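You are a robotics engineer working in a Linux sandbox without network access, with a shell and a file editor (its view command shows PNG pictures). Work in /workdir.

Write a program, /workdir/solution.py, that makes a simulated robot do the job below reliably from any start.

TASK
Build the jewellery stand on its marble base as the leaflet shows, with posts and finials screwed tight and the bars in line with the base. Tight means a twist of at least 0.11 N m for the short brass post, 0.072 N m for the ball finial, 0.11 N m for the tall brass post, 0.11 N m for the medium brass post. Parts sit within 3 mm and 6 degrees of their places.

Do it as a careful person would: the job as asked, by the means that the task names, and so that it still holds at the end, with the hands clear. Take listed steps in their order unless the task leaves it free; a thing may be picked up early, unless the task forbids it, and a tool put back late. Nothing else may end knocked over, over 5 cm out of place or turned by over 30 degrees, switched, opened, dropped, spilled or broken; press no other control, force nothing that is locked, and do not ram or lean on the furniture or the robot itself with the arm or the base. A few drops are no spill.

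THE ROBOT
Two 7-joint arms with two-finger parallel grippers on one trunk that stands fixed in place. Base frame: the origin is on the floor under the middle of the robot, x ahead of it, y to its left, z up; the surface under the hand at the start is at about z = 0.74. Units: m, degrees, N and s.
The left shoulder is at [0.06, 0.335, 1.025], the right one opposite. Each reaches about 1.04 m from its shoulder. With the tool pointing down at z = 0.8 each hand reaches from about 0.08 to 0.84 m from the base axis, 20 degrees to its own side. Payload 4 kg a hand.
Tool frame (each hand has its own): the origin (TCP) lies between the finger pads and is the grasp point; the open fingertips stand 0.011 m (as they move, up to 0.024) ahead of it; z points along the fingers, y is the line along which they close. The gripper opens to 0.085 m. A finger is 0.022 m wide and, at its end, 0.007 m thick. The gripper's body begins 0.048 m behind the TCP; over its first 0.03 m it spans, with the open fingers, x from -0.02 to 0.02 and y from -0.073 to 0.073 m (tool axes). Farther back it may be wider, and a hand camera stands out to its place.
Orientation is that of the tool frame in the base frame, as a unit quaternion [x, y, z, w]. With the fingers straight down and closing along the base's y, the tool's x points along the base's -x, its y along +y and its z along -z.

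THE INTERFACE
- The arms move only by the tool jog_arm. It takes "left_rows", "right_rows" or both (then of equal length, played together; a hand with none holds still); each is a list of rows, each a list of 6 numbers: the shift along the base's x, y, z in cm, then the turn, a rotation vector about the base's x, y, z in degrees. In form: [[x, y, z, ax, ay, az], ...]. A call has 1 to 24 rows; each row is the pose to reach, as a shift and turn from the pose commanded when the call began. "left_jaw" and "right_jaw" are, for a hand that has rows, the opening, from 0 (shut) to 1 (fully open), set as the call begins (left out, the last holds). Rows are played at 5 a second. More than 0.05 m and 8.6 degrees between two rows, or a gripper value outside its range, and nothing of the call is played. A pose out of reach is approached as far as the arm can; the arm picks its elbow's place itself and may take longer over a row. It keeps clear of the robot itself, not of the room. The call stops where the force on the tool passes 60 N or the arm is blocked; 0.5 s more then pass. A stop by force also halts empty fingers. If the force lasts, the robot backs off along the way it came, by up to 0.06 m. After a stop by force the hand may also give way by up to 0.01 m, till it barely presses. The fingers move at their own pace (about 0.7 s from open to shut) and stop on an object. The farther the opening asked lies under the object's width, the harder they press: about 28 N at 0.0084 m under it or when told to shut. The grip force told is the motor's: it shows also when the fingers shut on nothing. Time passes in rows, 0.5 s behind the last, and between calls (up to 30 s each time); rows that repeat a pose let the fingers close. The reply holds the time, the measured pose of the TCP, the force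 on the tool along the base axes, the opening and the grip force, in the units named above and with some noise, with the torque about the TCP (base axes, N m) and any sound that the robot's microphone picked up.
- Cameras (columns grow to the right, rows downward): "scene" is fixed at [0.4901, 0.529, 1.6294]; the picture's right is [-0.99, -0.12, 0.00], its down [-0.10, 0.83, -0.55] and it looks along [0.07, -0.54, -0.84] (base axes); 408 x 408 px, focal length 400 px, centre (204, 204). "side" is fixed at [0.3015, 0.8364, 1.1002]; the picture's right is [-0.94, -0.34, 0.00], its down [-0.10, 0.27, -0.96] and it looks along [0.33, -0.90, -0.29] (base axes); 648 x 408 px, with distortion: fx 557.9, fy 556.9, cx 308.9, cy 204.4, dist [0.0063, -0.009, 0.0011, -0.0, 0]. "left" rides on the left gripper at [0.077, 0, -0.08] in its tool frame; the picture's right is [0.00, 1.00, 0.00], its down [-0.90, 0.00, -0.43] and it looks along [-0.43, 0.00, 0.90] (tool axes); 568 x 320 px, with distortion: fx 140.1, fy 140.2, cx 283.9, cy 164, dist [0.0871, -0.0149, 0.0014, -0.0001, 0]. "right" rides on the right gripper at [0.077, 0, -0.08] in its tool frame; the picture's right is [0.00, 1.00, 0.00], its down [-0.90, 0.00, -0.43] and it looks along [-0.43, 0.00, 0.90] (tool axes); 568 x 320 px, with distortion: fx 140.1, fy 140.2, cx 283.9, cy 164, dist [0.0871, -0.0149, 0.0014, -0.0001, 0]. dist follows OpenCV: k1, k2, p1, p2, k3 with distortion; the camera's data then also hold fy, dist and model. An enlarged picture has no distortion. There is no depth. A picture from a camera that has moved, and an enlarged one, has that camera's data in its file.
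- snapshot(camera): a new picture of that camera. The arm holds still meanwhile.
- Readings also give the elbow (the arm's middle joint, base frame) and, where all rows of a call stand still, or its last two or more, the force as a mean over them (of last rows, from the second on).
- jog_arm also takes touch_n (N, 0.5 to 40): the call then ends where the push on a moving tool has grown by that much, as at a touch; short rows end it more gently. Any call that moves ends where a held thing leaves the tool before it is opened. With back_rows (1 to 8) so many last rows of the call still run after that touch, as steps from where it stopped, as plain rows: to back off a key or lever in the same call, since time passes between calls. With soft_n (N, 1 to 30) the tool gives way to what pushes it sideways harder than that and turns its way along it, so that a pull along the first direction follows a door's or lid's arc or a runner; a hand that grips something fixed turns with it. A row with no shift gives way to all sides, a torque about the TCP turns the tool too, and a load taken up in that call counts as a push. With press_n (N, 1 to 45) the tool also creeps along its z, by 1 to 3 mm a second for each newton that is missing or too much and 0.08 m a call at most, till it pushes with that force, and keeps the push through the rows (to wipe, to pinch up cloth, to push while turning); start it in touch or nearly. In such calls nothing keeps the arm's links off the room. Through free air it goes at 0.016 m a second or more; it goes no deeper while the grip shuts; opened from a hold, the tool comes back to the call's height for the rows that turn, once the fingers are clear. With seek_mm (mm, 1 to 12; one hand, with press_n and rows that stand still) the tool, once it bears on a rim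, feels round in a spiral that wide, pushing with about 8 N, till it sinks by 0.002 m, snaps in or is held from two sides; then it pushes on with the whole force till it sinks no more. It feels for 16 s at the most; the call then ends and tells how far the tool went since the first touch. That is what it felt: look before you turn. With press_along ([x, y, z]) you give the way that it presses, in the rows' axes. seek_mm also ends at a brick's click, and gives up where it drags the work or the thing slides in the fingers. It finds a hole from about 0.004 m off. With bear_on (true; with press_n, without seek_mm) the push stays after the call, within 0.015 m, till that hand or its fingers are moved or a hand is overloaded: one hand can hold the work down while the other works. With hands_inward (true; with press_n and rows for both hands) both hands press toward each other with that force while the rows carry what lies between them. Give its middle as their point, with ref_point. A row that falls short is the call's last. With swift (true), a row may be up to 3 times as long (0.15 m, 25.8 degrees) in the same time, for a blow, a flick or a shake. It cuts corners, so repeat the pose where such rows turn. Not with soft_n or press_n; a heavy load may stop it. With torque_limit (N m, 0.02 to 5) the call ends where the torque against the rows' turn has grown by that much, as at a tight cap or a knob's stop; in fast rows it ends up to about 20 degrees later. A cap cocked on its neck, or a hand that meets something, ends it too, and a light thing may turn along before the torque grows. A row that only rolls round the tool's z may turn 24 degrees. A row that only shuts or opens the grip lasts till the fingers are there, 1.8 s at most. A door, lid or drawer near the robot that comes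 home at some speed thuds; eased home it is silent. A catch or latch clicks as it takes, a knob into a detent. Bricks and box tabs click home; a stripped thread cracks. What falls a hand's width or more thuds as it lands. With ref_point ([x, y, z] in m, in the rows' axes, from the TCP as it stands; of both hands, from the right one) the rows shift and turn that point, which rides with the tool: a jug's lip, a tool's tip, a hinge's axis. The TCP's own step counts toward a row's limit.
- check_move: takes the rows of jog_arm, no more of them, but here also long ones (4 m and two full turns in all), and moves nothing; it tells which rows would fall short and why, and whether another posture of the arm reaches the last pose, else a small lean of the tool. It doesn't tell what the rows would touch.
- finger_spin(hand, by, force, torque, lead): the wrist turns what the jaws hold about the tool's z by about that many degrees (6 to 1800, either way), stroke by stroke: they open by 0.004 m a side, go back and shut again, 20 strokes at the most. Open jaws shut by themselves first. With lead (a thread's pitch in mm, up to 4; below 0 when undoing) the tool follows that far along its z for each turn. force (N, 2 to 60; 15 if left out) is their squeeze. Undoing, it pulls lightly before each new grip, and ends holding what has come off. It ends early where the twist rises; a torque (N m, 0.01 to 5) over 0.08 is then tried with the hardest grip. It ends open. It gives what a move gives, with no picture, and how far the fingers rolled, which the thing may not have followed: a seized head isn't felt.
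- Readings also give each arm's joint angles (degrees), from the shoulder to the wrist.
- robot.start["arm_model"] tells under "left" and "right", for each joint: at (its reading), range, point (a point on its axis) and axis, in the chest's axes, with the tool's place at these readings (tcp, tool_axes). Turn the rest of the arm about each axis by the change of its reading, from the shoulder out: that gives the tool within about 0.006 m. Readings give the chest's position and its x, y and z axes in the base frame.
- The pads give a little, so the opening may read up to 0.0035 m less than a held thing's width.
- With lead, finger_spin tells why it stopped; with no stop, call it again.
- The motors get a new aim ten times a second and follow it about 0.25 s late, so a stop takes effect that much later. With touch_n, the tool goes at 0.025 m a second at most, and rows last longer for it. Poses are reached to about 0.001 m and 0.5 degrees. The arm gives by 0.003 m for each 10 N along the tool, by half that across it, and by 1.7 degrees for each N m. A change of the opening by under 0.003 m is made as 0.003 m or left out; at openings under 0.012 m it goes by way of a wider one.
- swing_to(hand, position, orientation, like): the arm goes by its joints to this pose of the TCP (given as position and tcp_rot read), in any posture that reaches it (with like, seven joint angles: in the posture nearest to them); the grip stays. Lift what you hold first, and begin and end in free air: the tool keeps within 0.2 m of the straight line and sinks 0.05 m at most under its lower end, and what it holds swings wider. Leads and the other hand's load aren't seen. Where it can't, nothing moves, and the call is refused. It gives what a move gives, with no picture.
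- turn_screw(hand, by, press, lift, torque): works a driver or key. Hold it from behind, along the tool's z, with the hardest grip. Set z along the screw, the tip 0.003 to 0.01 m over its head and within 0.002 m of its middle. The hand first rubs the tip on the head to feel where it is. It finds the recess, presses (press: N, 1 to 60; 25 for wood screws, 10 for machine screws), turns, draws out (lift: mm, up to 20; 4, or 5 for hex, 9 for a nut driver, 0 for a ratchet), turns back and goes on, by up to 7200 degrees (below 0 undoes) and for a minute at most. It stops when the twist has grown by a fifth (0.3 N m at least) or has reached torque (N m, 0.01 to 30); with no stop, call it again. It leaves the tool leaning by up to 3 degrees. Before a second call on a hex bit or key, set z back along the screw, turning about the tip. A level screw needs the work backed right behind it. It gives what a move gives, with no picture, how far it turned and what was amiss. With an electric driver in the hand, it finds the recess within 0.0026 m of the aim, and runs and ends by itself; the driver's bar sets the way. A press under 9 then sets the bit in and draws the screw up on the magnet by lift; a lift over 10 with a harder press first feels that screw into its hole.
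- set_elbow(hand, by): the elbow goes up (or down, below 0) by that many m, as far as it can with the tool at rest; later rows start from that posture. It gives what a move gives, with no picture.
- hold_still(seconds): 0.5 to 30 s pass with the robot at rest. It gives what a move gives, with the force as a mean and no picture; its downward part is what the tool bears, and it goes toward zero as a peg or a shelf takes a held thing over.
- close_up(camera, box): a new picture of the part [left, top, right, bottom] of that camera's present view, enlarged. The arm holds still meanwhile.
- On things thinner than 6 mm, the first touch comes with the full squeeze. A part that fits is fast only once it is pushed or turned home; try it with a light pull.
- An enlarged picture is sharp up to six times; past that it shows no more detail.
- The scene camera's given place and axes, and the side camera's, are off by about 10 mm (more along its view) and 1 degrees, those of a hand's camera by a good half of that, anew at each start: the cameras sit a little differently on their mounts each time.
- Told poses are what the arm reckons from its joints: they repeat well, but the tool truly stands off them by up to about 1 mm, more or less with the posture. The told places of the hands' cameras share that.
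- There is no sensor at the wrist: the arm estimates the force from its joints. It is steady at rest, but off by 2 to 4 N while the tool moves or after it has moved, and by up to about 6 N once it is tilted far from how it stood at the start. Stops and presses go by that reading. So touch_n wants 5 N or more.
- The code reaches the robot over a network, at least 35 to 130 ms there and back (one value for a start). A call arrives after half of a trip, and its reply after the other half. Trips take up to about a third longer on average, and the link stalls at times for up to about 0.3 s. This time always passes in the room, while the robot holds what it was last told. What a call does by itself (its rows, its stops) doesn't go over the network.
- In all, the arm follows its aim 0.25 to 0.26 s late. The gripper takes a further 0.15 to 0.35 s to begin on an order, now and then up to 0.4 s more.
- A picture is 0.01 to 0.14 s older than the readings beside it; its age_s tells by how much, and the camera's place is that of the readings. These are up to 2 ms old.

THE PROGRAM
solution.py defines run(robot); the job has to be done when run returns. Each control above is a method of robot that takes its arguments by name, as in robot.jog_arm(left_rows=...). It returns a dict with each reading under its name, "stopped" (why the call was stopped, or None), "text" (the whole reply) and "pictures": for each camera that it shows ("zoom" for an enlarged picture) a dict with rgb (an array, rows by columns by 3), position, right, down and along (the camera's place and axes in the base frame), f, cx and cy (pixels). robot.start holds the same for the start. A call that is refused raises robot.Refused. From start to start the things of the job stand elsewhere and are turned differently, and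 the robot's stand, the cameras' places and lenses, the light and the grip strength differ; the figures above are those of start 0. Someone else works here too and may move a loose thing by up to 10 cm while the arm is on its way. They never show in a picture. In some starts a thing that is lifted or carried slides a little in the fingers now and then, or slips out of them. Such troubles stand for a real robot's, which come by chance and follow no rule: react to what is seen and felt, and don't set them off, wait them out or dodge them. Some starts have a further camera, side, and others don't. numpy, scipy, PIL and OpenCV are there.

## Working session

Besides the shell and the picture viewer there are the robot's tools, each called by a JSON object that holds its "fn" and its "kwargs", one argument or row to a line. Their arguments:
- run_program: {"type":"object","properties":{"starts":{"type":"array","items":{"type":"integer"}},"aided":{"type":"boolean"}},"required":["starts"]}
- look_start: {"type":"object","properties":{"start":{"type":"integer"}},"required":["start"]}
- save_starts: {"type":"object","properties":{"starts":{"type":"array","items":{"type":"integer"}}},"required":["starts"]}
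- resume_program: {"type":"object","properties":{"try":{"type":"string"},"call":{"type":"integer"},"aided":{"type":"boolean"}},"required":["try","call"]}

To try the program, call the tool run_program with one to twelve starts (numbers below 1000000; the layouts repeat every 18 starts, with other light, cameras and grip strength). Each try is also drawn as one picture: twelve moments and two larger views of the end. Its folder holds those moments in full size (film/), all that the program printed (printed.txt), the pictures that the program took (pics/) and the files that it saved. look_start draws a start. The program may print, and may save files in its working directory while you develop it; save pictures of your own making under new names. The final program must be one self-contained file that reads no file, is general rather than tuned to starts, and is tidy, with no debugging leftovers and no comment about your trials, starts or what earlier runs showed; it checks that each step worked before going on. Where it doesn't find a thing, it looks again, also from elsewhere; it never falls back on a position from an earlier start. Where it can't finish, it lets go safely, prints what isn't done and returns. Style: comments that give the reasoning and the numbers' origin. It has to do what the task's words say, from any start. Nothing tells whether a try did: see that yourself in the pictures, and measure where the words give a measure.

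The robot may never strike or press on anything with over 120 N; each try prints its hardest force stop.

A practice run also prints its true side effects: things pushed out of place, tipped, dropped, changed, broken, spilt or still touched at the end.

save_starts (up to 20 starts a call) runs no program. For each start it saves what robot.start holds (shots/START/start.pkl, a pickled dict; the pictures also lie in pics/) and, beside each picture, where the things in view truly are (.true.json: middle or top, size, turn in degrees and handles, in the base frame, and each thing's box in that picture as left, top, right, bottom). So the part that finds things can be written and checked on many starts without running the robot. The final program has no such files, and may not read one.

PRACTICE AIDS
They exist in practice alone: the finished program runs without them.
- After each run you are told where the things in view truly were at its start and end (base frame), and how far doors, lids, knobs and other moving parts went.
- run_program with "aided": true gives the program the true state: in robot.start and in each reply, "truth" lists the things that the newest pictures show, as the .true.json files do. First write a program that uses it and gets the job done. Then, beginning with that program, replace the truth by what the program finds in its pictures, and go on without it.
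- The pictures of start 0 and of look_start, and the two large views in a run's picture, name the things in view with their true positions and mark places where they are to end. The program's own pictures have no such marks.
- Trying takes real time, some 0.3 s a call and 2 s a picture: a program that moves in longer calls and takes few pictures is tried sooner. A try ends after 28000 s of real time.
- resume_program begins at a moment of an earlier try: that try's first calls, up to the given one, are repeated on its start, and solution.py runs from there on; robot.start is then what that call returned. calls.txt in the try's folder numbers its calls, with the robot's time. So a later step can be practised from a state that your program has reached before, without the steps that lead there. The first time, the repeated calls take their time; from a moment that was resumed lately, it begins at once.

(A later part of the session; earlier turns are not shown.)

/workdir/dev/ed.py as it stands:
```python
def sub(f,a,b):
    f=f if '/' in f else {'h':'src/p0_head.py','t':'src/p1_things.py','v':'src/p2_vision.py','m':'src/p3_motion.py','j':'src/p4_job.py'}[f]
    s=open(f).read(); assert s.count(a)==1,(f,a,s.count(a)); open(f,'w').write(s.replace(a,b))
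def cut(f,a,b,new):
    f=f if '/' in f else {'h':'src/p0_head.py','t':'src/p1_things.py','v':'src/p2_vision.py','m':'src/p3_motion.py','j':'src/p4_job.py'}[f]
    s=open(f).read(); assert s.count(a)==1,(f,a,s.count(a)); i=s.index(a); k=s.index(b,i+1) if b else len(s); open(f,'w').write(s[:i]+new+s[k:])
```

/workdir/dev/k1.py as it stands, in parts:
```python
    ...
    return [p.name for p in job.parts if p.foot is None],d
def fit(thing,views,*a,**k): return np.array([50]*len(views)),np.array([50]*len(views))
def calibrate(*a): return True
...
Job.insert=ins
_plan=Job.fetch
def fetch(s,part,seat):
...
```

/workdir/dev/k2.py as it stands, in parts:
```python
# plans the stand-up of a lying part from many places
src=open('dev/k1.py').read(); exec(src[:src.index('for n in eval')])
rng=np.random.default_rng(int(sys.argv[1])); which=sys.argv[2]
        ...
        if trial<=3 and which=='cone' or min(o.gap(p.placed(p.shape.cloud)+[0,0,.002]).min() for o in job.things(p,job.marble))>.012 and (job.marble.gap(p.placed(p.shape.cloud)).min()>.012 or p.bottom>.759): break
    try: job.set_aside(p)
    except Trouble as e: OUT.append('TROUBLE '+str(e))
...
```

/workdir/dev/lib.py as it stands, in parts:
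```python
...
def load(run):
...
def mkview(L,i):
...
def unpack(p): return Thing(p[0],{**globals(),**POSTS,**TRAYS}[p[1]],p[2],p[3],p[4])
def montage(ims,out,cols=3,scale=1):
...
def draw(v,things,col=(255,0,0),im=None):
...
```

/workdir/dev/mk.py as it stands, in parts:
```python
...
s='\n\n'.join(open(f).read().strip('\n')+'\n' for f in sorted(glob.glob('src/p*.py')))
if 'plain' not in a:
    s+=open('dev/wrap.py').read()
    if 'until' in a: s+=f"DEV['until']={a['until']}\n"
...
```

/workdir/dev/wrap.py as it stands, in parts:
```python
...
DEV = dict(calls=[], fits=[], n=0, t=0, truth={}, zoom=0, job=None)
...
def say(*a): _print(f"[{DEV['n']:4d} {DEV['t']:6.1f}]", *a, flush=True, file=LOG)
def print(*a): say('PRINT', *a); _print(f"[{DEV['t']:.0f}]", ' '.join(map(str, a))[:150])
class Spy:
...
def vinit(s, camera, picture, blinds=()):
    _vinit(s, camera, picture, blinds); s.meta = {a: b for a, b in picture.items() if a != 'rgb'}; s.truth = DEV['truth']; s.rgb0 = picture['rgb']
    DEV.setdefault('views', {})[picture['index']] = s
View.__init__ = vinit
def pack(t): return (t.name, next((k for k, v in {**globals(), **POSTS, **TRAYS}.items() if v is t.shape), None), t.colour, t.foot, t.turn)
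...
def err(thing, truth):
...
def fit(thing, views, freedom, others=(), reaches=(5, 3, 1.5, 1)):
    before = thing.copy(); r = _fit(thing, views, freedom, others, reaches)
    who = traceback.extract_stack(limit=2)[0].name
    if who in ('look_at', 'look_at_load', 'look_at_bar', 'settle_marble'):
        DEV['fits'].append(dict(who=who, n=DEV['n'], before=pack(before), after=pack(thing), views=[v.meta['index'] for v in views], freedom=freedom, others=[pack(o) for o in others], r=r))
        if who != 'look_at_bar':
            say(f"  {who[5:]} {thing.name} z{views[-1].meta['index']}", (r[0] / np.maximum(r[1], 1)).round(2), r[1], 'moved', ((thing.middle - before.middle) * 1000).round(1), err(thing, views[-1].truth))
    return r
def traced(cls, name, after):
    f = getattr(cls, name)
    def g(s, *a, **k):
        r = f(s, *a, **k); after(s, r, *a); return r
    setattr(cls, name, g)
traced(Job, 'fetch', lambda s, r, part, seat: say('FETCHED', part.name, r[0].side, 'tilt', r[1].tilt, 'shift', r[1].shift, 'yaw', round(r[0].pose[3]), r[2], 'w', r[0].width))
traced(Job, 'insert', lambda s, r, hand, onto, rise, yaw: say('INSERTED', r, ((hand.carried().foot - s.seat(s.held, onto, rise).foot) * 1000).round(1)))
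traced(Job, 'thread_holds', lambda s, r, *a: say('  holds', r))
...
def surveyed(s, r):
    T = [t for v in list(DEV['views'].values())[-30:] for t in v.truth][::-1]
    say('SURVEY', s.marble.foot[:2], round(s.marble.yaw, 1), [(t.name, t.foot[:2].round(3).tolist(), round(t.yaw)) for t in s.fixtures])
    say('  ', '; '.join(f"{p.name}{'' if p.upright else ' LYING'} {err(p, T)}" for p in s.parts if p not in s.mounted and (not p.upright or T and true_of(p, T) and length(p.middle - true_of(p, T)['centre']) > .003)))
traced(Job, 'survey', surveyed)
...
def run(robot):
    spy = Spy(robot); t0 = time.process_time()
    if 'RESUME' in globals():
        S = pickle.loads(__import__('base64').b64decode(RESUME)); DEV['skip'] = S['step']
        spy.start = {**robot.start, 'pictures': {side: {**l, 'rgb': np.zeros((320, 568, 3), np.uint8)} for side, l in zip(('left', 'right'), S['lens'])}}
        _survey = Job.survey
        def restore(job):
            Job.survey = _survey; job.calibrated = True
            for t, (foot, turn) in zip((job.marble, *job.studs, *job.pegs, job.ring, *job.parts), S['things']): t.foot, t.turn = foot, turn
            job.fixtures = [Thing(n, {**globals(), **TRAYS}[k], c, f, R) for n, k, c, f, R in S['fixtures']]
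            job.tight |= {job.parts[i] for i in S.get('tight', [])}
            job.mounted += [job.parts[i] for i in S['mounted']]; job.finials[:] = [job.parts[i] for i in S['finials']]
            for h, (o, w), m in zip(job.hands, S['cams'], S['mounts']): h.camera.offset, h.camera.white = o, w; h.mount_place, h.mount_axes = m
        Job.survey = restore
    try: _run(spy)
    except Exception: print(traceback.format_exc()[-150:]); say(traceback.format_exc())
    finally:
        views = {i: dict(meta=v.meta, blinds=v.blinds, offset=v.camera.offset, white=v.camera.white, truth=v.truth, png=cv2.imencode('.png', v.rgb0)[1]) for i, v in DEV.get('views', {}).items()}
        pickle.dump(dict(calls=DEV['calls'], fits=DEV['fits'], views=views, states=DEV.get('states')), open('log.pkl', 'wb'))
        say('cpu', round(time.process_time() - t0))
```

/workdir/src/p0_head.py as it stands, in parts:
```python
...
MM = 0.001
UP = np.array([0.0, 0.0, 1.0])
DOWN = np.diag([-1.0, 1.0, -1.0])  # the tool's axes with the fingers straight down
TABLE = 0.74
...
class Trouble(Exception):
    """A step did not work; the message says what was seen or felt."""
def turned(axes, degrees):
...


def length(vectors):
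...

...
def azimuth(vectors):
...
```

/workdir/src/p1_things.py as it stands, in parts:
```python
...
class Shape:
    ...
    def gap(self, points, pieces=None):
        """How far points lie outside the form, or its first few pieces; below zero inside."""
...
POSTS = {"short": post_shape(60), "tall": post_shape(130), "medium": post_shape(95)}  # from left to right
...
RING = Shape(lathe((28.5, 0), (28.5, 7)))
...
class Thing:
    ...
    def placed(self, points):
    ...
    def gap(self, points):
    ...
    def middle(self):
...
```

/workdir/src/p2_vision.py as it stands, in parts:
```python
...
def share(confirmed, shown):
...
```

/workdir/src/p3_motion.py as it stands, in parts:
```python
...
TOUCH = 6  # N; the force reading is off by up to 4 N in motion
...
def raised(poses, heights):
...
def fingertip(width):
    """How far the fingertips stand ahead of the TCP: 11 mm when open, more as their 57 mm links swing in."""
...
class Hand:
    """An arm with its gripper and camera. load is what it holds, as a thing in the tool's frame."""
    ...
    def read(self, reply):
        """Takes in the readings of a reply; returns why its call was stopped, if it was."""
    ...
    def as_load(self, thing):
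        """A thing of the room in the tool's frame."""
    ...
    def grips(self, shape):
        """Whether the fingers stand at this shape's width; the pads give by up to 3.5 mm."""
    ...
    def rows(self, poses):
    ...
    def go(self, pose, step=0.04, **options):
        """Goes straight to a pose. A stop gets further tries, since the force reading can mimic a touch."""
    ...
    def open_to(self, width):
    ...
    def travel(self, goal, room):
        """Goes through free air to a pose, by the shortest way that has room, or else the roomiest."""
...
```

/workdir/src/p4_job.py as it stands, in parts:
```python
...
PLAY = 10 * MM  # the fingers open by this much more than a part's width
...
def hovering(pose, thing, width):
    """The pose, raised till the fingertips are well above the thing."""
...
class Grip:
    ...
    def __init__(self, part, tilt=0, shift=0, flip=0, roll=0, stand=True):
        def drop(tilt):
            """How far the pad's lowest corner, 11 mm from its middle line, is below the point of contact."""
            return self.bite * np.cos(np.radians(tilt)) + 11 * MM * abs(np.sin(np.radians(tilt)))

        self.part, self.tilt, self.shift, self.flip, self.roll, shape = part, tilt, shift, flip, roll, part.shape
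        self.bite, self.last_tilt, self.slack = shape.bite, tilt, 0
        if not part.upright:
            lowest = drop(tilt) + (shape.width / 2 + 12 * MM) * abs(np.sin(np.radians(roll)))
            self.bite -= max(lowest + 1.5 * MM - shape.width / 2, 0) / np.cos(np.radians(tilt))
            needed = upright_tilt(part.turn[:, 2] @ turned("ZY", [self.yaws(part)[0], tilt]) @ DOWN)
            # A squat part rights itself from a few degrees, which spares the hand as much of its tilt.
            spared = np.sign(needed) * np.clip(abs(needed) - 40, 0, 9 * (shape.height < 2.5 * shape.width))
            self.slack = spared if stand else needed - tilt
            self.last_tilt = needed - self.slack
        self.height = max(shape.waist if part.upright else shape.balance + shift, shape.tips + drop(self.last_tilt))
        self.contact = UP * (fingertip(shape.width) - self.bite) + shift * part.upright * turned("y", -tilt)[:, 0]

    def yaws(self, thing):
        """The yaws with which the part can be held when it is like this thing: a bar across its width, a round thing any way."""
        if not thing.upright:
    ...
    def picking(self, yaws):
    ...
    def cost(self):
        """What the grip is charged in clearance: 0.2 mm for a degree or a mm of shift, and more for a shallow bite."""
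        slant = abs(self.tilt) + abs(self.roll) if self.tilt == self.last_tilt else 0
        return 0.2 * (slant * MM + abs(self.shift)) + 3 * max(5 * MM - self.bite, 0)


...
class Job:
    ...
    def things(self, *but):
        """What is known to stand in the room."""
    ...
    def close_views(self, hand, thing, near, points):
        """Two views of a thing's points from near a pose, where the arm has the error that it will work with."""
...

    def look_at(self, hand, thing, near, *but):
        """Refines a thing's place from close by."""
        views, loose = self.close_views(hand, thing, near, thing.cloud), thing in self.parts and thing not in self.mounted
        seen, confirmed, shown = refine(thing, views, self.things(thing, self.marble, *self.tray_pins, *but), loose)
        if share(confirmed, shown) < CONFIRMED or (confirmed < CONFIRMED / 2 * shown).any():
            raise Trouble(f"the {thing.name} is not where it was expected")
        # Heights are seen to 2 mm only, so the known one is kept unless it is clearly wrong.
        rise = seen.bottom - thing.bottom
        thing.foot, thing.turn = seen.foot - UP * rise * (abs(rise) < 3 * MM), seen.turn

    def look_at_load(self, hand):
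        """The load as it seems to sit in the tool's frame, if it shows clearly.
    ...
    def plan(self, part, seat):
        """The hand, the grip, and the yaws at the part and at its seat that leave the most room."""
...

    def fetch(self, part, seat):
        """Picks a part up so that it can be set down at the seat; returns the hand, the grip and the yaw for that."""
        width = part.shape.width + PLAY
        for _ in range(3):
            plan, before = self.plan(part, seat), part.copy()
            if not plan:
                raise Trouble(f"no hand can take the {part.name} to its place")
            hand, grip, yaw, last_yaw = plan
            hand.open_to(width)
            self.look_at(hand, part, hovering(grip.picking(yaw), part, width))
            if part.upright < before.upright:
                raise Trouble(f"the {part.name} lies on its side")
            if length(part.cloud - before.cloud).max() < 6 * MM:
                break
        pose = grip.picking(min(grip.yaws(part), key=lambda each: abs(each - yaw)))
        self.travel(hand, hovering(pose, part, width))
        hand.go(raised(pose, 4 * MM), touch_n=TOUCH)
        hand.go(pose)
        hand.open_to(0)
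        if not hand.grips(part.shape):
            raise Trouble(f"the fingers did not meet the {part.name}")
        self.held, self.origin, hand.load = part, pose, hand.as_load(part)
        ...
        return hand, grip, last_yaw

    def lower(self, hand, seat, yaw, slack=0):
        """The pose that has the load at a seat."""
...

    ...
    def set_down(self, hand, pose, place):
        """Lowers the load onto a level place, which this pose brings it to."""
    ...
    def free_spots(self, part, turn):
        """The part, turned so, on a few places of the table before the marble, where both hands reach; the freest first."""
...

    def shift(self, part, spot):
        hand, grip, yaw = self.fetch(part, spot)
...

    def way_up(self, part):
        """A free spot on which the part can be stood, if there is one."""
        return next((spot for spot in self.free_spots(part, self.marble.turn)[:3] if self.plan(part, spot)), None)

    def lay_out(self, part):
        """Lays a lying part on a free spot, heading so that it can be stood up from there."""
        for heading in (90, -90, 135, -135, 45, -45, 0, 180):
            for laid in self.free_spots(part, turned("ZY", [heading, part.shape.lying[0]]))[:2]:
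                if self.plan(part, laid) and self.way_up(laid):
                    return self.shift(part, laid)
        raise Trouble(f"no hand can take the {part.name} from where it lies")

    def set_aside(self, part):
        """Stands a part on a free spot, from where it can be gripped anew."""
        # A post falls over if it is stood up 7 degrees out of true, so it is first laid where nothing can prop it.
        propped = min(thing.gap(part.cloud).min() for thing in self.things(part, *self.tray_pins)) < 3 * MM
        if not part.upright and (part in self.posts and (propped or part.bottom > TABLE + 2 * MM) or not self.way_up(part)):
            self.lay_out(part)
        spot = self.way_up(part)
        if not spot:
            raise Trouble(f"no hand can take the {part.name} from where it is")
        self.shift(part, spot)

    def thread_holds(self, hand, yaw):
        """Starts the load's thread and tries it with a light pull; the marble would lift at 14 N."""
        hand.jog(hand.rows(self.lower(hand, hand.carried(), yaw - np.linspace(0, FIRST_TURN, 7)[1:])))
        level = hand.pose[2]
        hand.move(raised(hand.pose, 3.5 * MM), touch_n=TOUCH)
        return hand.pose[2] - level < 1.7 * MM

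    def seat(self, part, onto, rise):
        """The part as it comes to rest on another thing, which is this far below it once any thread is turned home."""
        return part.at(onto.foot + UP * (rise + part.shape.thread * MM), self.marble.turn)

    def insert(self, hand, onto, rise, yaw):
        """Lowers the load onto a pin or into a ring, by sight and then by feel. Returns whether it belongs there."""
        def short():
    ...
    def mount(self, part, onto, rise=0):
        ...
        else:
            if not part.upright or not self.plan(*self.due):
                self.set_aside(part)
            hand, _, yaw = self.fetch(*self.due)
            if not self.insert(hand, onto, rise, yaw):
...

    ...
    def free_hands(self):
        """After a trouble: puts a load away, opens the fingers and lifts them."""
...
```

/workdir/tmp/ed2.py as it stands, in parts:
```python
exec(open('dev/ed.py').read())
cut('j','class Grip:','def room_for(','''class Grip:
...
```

```bash
cd /workdir && cat > tmp/ed3.py <<'E'
exec(open('dev/ed.py').read())
cut('j','    def fetch(self','    def lower(','''    def pick_up(self, hand, grip, yaw):
        part = grip.part
        pose = grip.picking(min(grip.yaws(part), key=lambda each: abs(each - yaw)))
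        self.travel(hand, hovering(pose, part, hand.width))
        hand.go(raised(pose, 4 * MM), touch_n=TOUCH)
        hand.go(pose)
        hand.open_to(0)
        if not hand.grips(part.shape):
            raise Trouble(f"the fingers did not meet the {part.name}")
        self.held, self.origin, hand.load = part, pose, hand.as_load(part)
        # The fingers have drawn the part to their middle.
        hand.load.foot = hand.load.foot - [0, hand.load.placed(UP * grip.height)[1], 0]
        self.sighted = self.look_at_load(hand)
        hand.go(raised(pose, 0.03), 0.015)

''')
cut('j','    def shift(self','    def thread_holds(','''    def way_up(self, part):
        """A free spot on which the part can be stood, if there is one."""
        return next((spot for spot in self.free_spots(part, self.marble.turn)[:3] if self.plan(part, spot)), None)

    def stopover(self, part):
        """A free spot from where a part can be gripped anew: standing if possible, else lying so that it can be stood up."""
        # A post falls over if it is stood up 7 degrees out of true, so it is first laid where nothing can prop it.
        propped = min(thing.gap(part.cloud).min() for thing in self.things(part)) < 6 * MM or part.bottom > TABLE + 2 * MM
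        if (part.upright or not (propped and part in self.posts)) and (spot := self.way_up(part)):
            return spot
        for heading in () if part.upright else (90, -90, 135, -135, 45, -45, 0, 180):
            for spot in self.free_spots(part, turned("ZY", [heading, part.shape.lying[0]]))[:2]:
                if self.plan(part, spot) and self.way_up(spot):
                    return spot
        raise Trouble(f"no hand can take the {part.name} from where it is")

    def fetch(self, part, seat=None):
        """Takes a part up for a seat, by way of free spots if need be, and returns the hand and its yaw for the seat.

        Without a seat, the part is only stood up.
        """
        for _ in range(10):
            if part.upright and not seat:
                return None
            goal, before = seat if part.upright and self.plan(part, seat) else self.stopover(part), part.cloud
            hand, grip, yaw, last_yaw = self.plan(part, goal)
            hand.open_to(part.shape.width + PLAY)
            self.look_at(hand, part, hovering(grip.picking(yaw), part, hand.width), loose=True)
            if length(part.cloud - before).max() < 6 * MM:  # else the plan has to be made anew
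                self.pick_up(hand, grip, yaw)
                if goal is seat:
                    return hand, last_yaw
                self.set_down(hand, self.lower(hand, goal, last_yaw, grip.slack), goal)
        raise Trouble(f"the {part.name} does not come to stand")

''')
sub('j','''            if not part.upright or not self.plan(*self.due):
                self.set_aside(part)
            hand, _, yaw = self.fetch(*self.due)''','''            hand, yaw = self.fetch(*self.due)''')
sub('j','''            if not part.upright:
                self.set_aside(part)''','''            self.fetch(part)''')
sub('j','''    def look_at(self, hand, thing, near, *but):
        """Refines a thing's place from close by."""
        views, loose = self.close_views(hand, thing, near, thing.cloud), thing in self.parts and thing not in self.mounted
''','''    def look_at(self, hand, thing, near, *but, loose=False):
        """Refines a thing's place from close by."""
        views = self.close_views(hand, thing, near, thing.cloud)
''')
# wrapper
w='dev/wrap.py'
sub(w,"if who in ('look_at', 'look_at_load', 'look_at_bar', 'settle_marble'):","if who in ('look_at_load', 'look_at_bar', 'settle_marble'):")
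sub(w,"def traced(cls","""_refine = refine
def refine(thing, views, others, loose):
    r = _refine(thing, views, others, loose); a = r[0]
    DEV['fits'].append(dict(who='look_at', n=DEV['n'], before=pack(thing), after=pack(a), views=[v.meta['index'] for v in views], loose=loose, others=[pack(o) for o in others], r=r[1:]))
    say(f"  at {a.name}{'' if a.upright else f' LYING {azimuth(a.turn[:, 2]):.0f} pitch {np.degrees(np.arcsin(a.turn[2, 2])):.1f}'} z{views[-1].meta['index']}", (r[1] / np.maximum(r[2], 1)).round(2), r[2], 'moved', ((a.middle - thing.middle) * 1000).round(1), err(a, views[-1].truth))
    return r
def traced(cls""")
cut(w,"traced(Job, 'fetch'","traced(Job, 'insert'","""traced(Job, 'pick_up', lambda s, r, h, g, yaw: say('FETCHED', g.part.name, h.side, 'tilt', g.tilt, '>', round(g.last_tilt), 'shift', round(g.shift * 1000), 'roll', g.roll, 'bite', round(g.bite * 1000, 1), 'yaw', round(h.pose[3]), 'w', h.width))
traced(Job, 'set_down', lambda s, r, h, pose, place: say('SET DOWN', place.name, place.foot.round(3), 'upright' if place.upright else 'lying'))
""")
sub(w,"; s.rgb0 = picture['rgb']\n    DEV.setdefault('views', {})[picture['index']] = s","""
    DEV.setdefault('views', {})[picture['index']] = dict(meta=s.meta, blinds=blinds, camera=camera, truth=s.truth, png=cv2.imencode('.png', s.rgb)[1])""")
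sub(w,"for t in v.truth][::-1]","for t in v['truth']][::-1]")
sub(w,"views = {i: dict(meta=v.meta, blinds=v.blinds, offset=v.camera.offset, white=v.camera.white, truth=v.truth, png=cv2.imencode('.png', v.rgb0)[1]) for i, v in DEV.get('views', {}).items()}","views = {i: {**v, 'camera': None, 'offset': v['camera'].offset, 'white': v['camera'].white} for i, v in DEV.get('views', {}).items()}")
sub(w,"""f"{p.name}{'' if p.upright else ' LYING'} {err(p, T)}" for p""","""f"{p.name}{'' if p.upright else ' LYING'} {p.middle.round(3)} {err(p, T)}" for p""")
sub(w,"if p not in s.mounted and (not p.upright or","if p not in s.mounted and (not p.upright or s.due and p is s.due[0] or")
sub(w,"say('cpu', round(time.process_time() - t0))","say('cpu', round(time.process_time() - t0), 'rss', __import__('resource').getrusage(0).ru_maxrss >> 10)")
k='dev/k1.py'
cut(k,"_plan=Job.fetch","_sf=Job","""_pu=Job.pick_up
def pu(s,h,g,y):
    _pu(s,h,g,y); OUT.append(f"{g.part.name[:3]}:{h.side[0]}{g.tilt}"+(f"s{g.shift*1000:.0f}" if g.shift else '')+(f"r{g.roll}" if g.roll else '')+(f">{g.last_tilt:.0f}" if g.last_tilt!=g.tilt else ''))
Job.pick_up=pu
""")
sub(k,"def fit(thing,views,*a,**k): return np.array([50]*len(views)),np.array([50]*len(views))","def fit(thing,views,*a,**k): return np.array([90]*len(views)),np.array([90]*len(views))")
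sub('dev/k2.py',"job.set_aside(p)","job.fetch(p)")
E
python tmp/ed3.py && (python dev/k1.py '[0,2,7,10]' & python dev/k2.py 1 post 9; wait)
```

```text
2 short post [0.411 0.213] 4 sho:r-14s17>76 cpu 1
2 tall post [0.416 0.024] 14 tal:r-18>72 cpu 1
2 medium post [0.425 0.119] -15 med:r-14>76 cpu 1
2 short post [0.736 0.008] 127 sho:l-22>68 cpu 1
12 tall post [0.459 0.268] 91 tal:l14s37>-76 cpu 1
9 medium post [0.433 0.298] 66 med:l-14>76 cpu 1
12 short post [0.403 0.122] 136 sho:r-14s17>76 cpu 1
15 tall post [ 0.734 -0.183] 79 tal:r0 tal:l-6>84 cpu 2
8 medium post [0.442 0.112] 50 med:r-14>76 cpu 1
0 ([], array([0., 0., 0.]))
   col:l0 col:l0 col:l0 sho:l-6 [l290] med:l6 [r290] tal:l0 [l290] bar:r6 bar:r0 bar:r0 fin:l0 [l120] fin:l6 [l295] fin:l0 [l295] pin:r12 tea:r12 cre:r0 pot:r0 lid:r0 [r295] [l120]
   sim 1317 calls 739 pics 198 cpu 31
2 ([], array([0., 0., 0.]))
   cre:l-34>61 col:l0 col:l0 col:l0 sho:l-6 [l290] med:l6 [r290] tal:l0 [l290] bar:r6 bar:r0 bar:r0 fin:l0 [l120] fin:l6 [l295] fin:l0 [l295] pin:r12 tea:r12 cre:l24 pot:r0 lid:r0 [r295] [l120]
   sim 1340 calls 751 pics 201 cpu 31
7 ([], array([0., 0., 0.]))
   cre:r54>-41 col:l0 col:l0 col:l0 sho:l-6 [l290] med:l6 [r290] tal:l0 [l290] bar:r6 bar:r0 bar:r-12s-20 fin:l0 [l120] fin:l6 [l295] fin:l0 [l295] pin:r-12 tea:r12 cre:l24 pot:r0 lid:r0 [r295] [l120]
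   sim 1367 calls 758 pics 201 cpu 31
10 ([], array([ 0.05, -0.1 ,  0.  ]))
   col:l0 col:l6 col:r0 sho:l6 [l285] med:l24 [r285] tal:l12 [r285] bar:r6 bar:r0 bar:r18s20 fin:l0 [l120] fin:r12 [r295] fin:l18 [r295] pin:r-6 tea:r12 cre:r18 pot:r-6 lid:r0 [r295] [r120]
   sim 1374 calls 753 pics 198 cpu 30
```

```bash
cd /workdir && cat > tmp/f5.py <<'E'
exec(open('dev/lib.py').read())
for run in sys.argv[1:]:
    run=run.split('/')[1]; L=load(run); t0=time.time()
    for f in L['fits']:
        if f['who']!='look_at': continue
        b=unpack(f['before']); a0=unpack(f['after']); s0=share(*f['r'])
        loose=b.bottom<.757 and b.shape not in (RING,)
        if s0>.95: continue
        V=[mkview(L,i) for i in f['views']]; O=[unpack(o) for o in f['others']]
        a,c,n=refine(b,V,O,loose)
        if length(a.cloud-a0.cloud).max()>.001 or share(c,n)<.7: print(run[9:],f['views'][-1],b.name,loose,'old',round(s0,2),'new',(c/np.maximum(n,1)).round(2),'up',a0.upright,a.upright,round(azimuth(a.turn[:,2])),((a.middle-a0.middle)*1000).round(1))
E
(python tmp/f5.py runs/023*/log.pkl runs/024_start5*/log.pkl > tmp/o1 & python tmp/f5.py runs/024_start6*/log.pkl > tmp/o2; wait); cat tmp/o1 tmp/o2
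```

```text
20 150 finial False old 0.79 new [1.   0.99] up True True 0 [-1.4  0.2  1.1]
22 106 bar False old 0.85 new [0.99 0.89] up True True 0 [-0.3 -2.9 -1. ]
22 141 post's end False old 0.62 new [0.84 0.81] up True True 0 [ 1.2 -0.9 -0.4]
22 227 pot True old 0.71 new [0.5  0.98] up True True 0 [ 0.  -0.2 -0.3]
22 233 pot False old 0.69 new [0.69 0.68] up True True 0 [-0.  0.  0.]
31 184 pot False old 0.72 new [0.74 0.62] up True True 0 [ 0.1 -0.  -0.1]
31 186 lid True old 0.03 new [0.01 0.06] up True True 0 [ 0.9 -2.5 -0.1]
36 144 finial False old 0.76 new [1.   0.99] up True True 0 [-1.5  0.1  1.1]
57 159 post's end False old 0.36 new [0.62 0.81] up True True 0 [ 2.7  0.2 -0.9]
57 176 post's end False old 0.4 new [0.64 0.75] up True True 0 [ 2.6 -0.1 -1. ]
57 193 post's end False old 0.39 new [0.67 0.83] up True True 0 [ 2.6 -0.2 -1.1]
57 210 post's end False old 0.35 new [0.62 0.79] up True True 0 [ 2.8  0.3 -0.8]
57 227 post's end False old 0.4 new [0.65 0.75] up True True 0 [ 2.6 -0.3 -1.1]
57 244 post's end False old 0.38 new [0.65 0.83] up True True 0 [ 2.6 -0.2 -1.1]
59 192 pot False old 0.7 new [0.68 0.7 ] up True True 0 [ 0. -0. -0.]
60 62 medium post True old 0.68 new [0.59 0.81] up True True 0 [ 0. -0.  0.]
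61 184 pot True old 0.0 new [0. 0.] up True True 0 [0. 0. 0.]
61 209 pot False old 0.62 new [0.82 0.47] up True True 0 [-0.  0.  0.]
62 36 collar True old 0.0 new [0. 0.] up True True 0 [0. 0. 0.]
62 158 finial False old 0.77 new [1.   0.99] up True True 0 [-1.3 -0.   0.9]
63 44 collar True old 0.0 new [0. 0.] up True True 0 [0. 0. 0.]
63 198 pot False old 0.63 new [0.61 0.66] up True True 0 [-0.  0.  0.]
64 109 post's end False old 0.55 new [0.79 0.82] up True True 0 [ 1.1  0.5 -0.6]
64 184 pot False old 0.62 new [0.6  0.61] up True True 0 [ 0. -0. -0.]
65 161 finial False old 0.76 new [1. 1.] up True True 0 [-1.2 -0.1  0.5]
65 196 pot True old 0.72 new [0.6  0.96] up True True 0 [ 0.7 -0.  -1.5]
65 202 pot False old 0.7 new [0.74 0.64] up True True 0 [ 0.  0. -0.]
65 207 pot False old 0.62 new [0.63 0.58] up True True 0 [0. 0. 0.]
66 121 finial True old 0.66 new [1.   0.98] up True False 72 [-0.8 -0.9 -0.5]
66 135 finial True old 0.66 new [1.   0.95] up True False 57 [-1.1 -0.7 -0.8]
66 149 finial True old 0.73 new [1.   0.98] up True False 30 [-1.3 -0.7 -0.7]
66 163 finial True old 0.77 new [1.   0.99] up True False 24 [-1.3 -0.6 -0.5]
66 177 finial True old 0.71 new [1.   0.99] up True False 14 [-1.4 -0.5 -0.6]
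68 192 pot False old 0.68 new [0.66 0.71] up True True 0 [ 0. -0. -0.]
```

```bash
cd /workdir && cat > tmp/ed4.py <<'E'
exec(open('dev/ed.py').read())
sub('j','''        self.contact = UP * (fingertip(shape.width) - self.bite) + shift * part.upright * turned("y", -tilt)[:, 0]
''','''        self.contact = UP * (fingertip(shape.width) - self.bite) + shift * part.upright * turned("y", -tilt)[:, 0]
        if shape in POSTS.values():  # it touches along a line, which runs deeper into a slanting pad
            self.bite += 5.5 * MM * abs(np.tan(np.radians(tilt)))
''')
sub('j','''        slant = abs(self.tilt) + abs(self.roll) if self.tilt == self.last_tilt else 0
''','''        slant = abs(self.tilt) + abs(self.roll) if self.tilt == self.last_tilt else max(abs(self.last_tilt) - 55, 0)
''')
E
python tmp/ed4.py; cat > tmp/f6.py <<'E'
exec(open('dev/lib.py').read())
ims=[]
for run,z in (('024_start61',209),('024_start65',207),('024_start65',196)):
    L=load(run); f=next(f for f in L['fits'] if f['views'][-1]==z)
    for i in f['views']:
        v=mkview(L,i); ims.append(draw(v,[unpack(f['after'])],(0,255,0)))
montage(ims,'tmp/a.png',2)
E
python tmp/f6.py
```

```text
(no output)
```

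View /workdir/tmp/a.png

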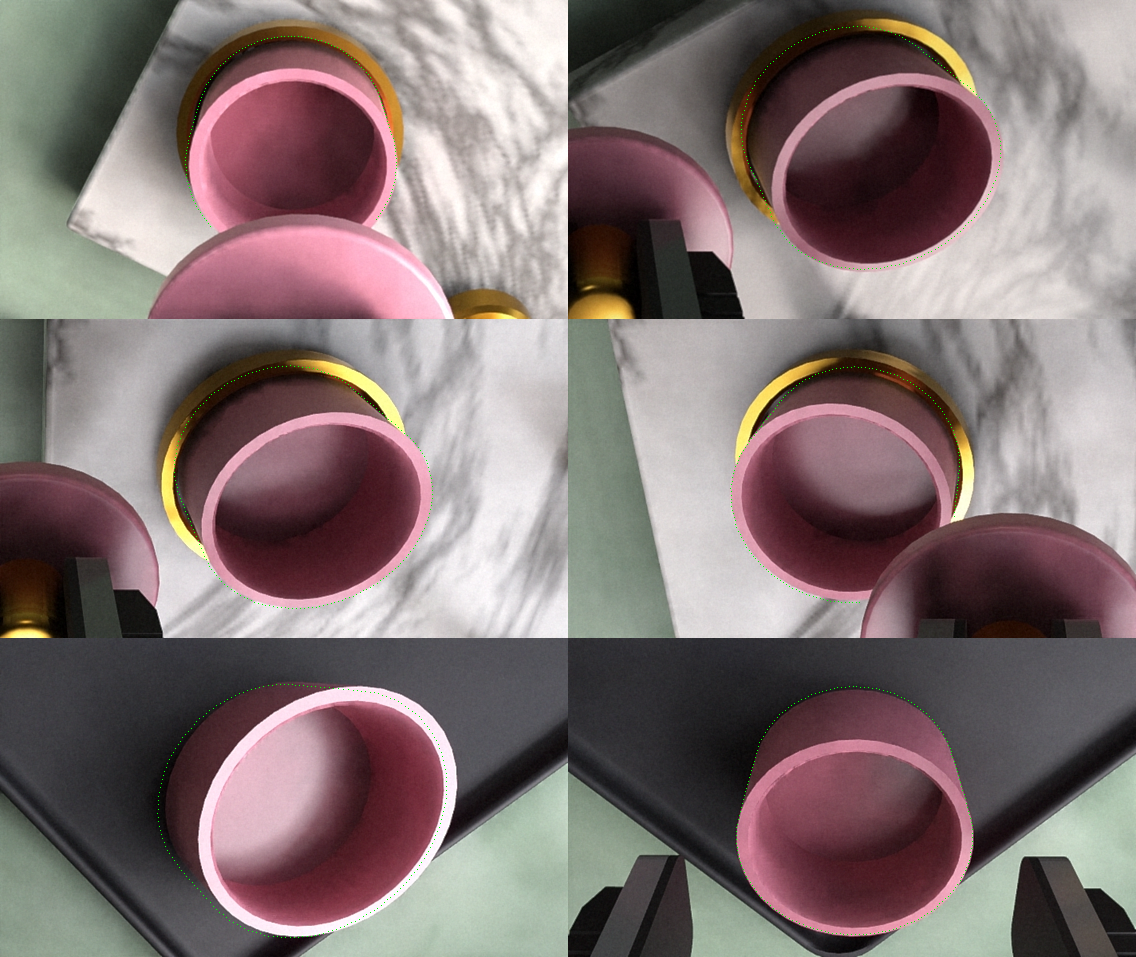

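```bash
cd /workdir && cat > dev/drop.py <<'E'
# test rig: no screwing, forced drops
RIG = np.random.default_rng(int(1e6 * time.time()) % 99991 + os.getpid())
Job.screw = lambda s, part, *a, **k: s.tight.add(part)
Job.secure = lambda s, index: None
TODROP = {}
def rig_init(s, r, robot):
    pick = lambda l, n: [l[i] for i in RIG.permutation(len(l))[:n]]
    for p in [*pick(s.posts, 3), *pick(s.finials, 2), *pick(s.cones, 2), *pick(s.bars, 1), *pick([*s.collars, s.pot, s.lid], 1)]:
        TODROP[p] = int(RIG.choice([0, 1, 1, 2, 2, 3, 4, 6]))
traced(Job, '__init__', rig_init)
_jog = Hand.jog
def jog(s, rows, **o):
    part = DEV['job'] and DEV['job'].held
    if s.load and part in TODROP and not o and DEV['step'] > 1:
        TODROP[part] -= 1
        if TODROP[part] < 0:
            del TODROP[part]; rows = np.array(rows); k = int(RIG.integers(len(rows)))
            if k > 1: _jog(s, rows[:k - 1].tolist()); rows = rows[k - 1:] - rows[k - 2]
            load, s.load = s.load, None
            say('DROP', part.name, 'from', (s.pose[:3] + s.axes @ load.foot).round(3), 'rows', len(rows))
            _jog(s, rows[:3].tolist(), **{s.side + '_jaw': min((s.width + 0.012) / 0.085, 1)})
            s.load = load; return _jog(s, [[0] * 6], **{s.side + '_jaw': 0})
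    return _jog(s, rows, **o)
Hand.jog = jog
_do2 = Job.do
def do2(s, step):
    n = DEV.get('step', 0) + 1; a = getattr(step, 'args', ())
    need = [a[1]] if 5 <= n <= 10 or n == 18 else [s.posts[a[0]], s.bars[a[0]]] if 11 <= n <= 13 else []
    if any(p not in s.mounted for p in need): DEV['step'] = n; return True
    if not _do2(s, step):
        print('FAILED', n)
        if n == 1: return False
        with suppress(Trouble): s.free_hands()
        s.due = None
    return True
Job.do = do2
ATTEMPTS = 4
E
python dev/k2.py 2 post 7 & python dev/k2.py 3 finial 4; wait; python dev/k2.py 3 cone 7; python dev/mk.py extra=dev/drop.py
```

```text
2 short post [0.437 0.084] -86 sho:r-30>60 cpu 1
2 finial [ 0.573 -0.018] -149 fin:l-26>42 cpu 1
2 finial [0.572 0.073] -122 fin:l26>-42 cpu 1
2 tall post [0.569 0.112] 82 tal:l0r6 tal:l-34>56 cpu 2
2 finial [ 0.517 -0.419] 86 fin:r30>-40 cpu 1
2 medium post [0.415 0.17 ] 168 med:r-26>64 cpu 1
2 finial [0.757 0.072] 170 fin:r-26>42 cpu 1
2 short post [0.408 0.28 ] -16 sho:r0 sho:r-18s9>72 cpu 2
6 tall post [0.602 0.367] -18 tal:l-26>64 cpu 1
1 medium post [0.423 0.405] 90 med:l22s27>-68 cpu 1
6 short post [ 0.42  -0.093] -65 sho:l-26>64 cpu 0
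2 cream cone [ 0.749 -0.095] -149 cre:r12r12 cre:l-42>53 cpu 1
2 cream cone [ 0.749 -0.095] -95 cre:r0r12 cre:l-42>53 cpu 1
2 cream cone [ 0.749 -0.095] 108 cre:l-42>53 cpu 1
2 cream cone [ 0.749 -0.095] 30 cre:r0r-12 cre:l-42>53 cpu 1
0 cream cone [0.401 0.398] -24 cre:l0r-12 cre:r-42>53 cpu 1
1 cream cone [ 0.683 -0.106] -73 cre:r50>-45 cpu 1
4 cream cone [0.487 0.277] 58 cre:l-42>53 cpu 1
```

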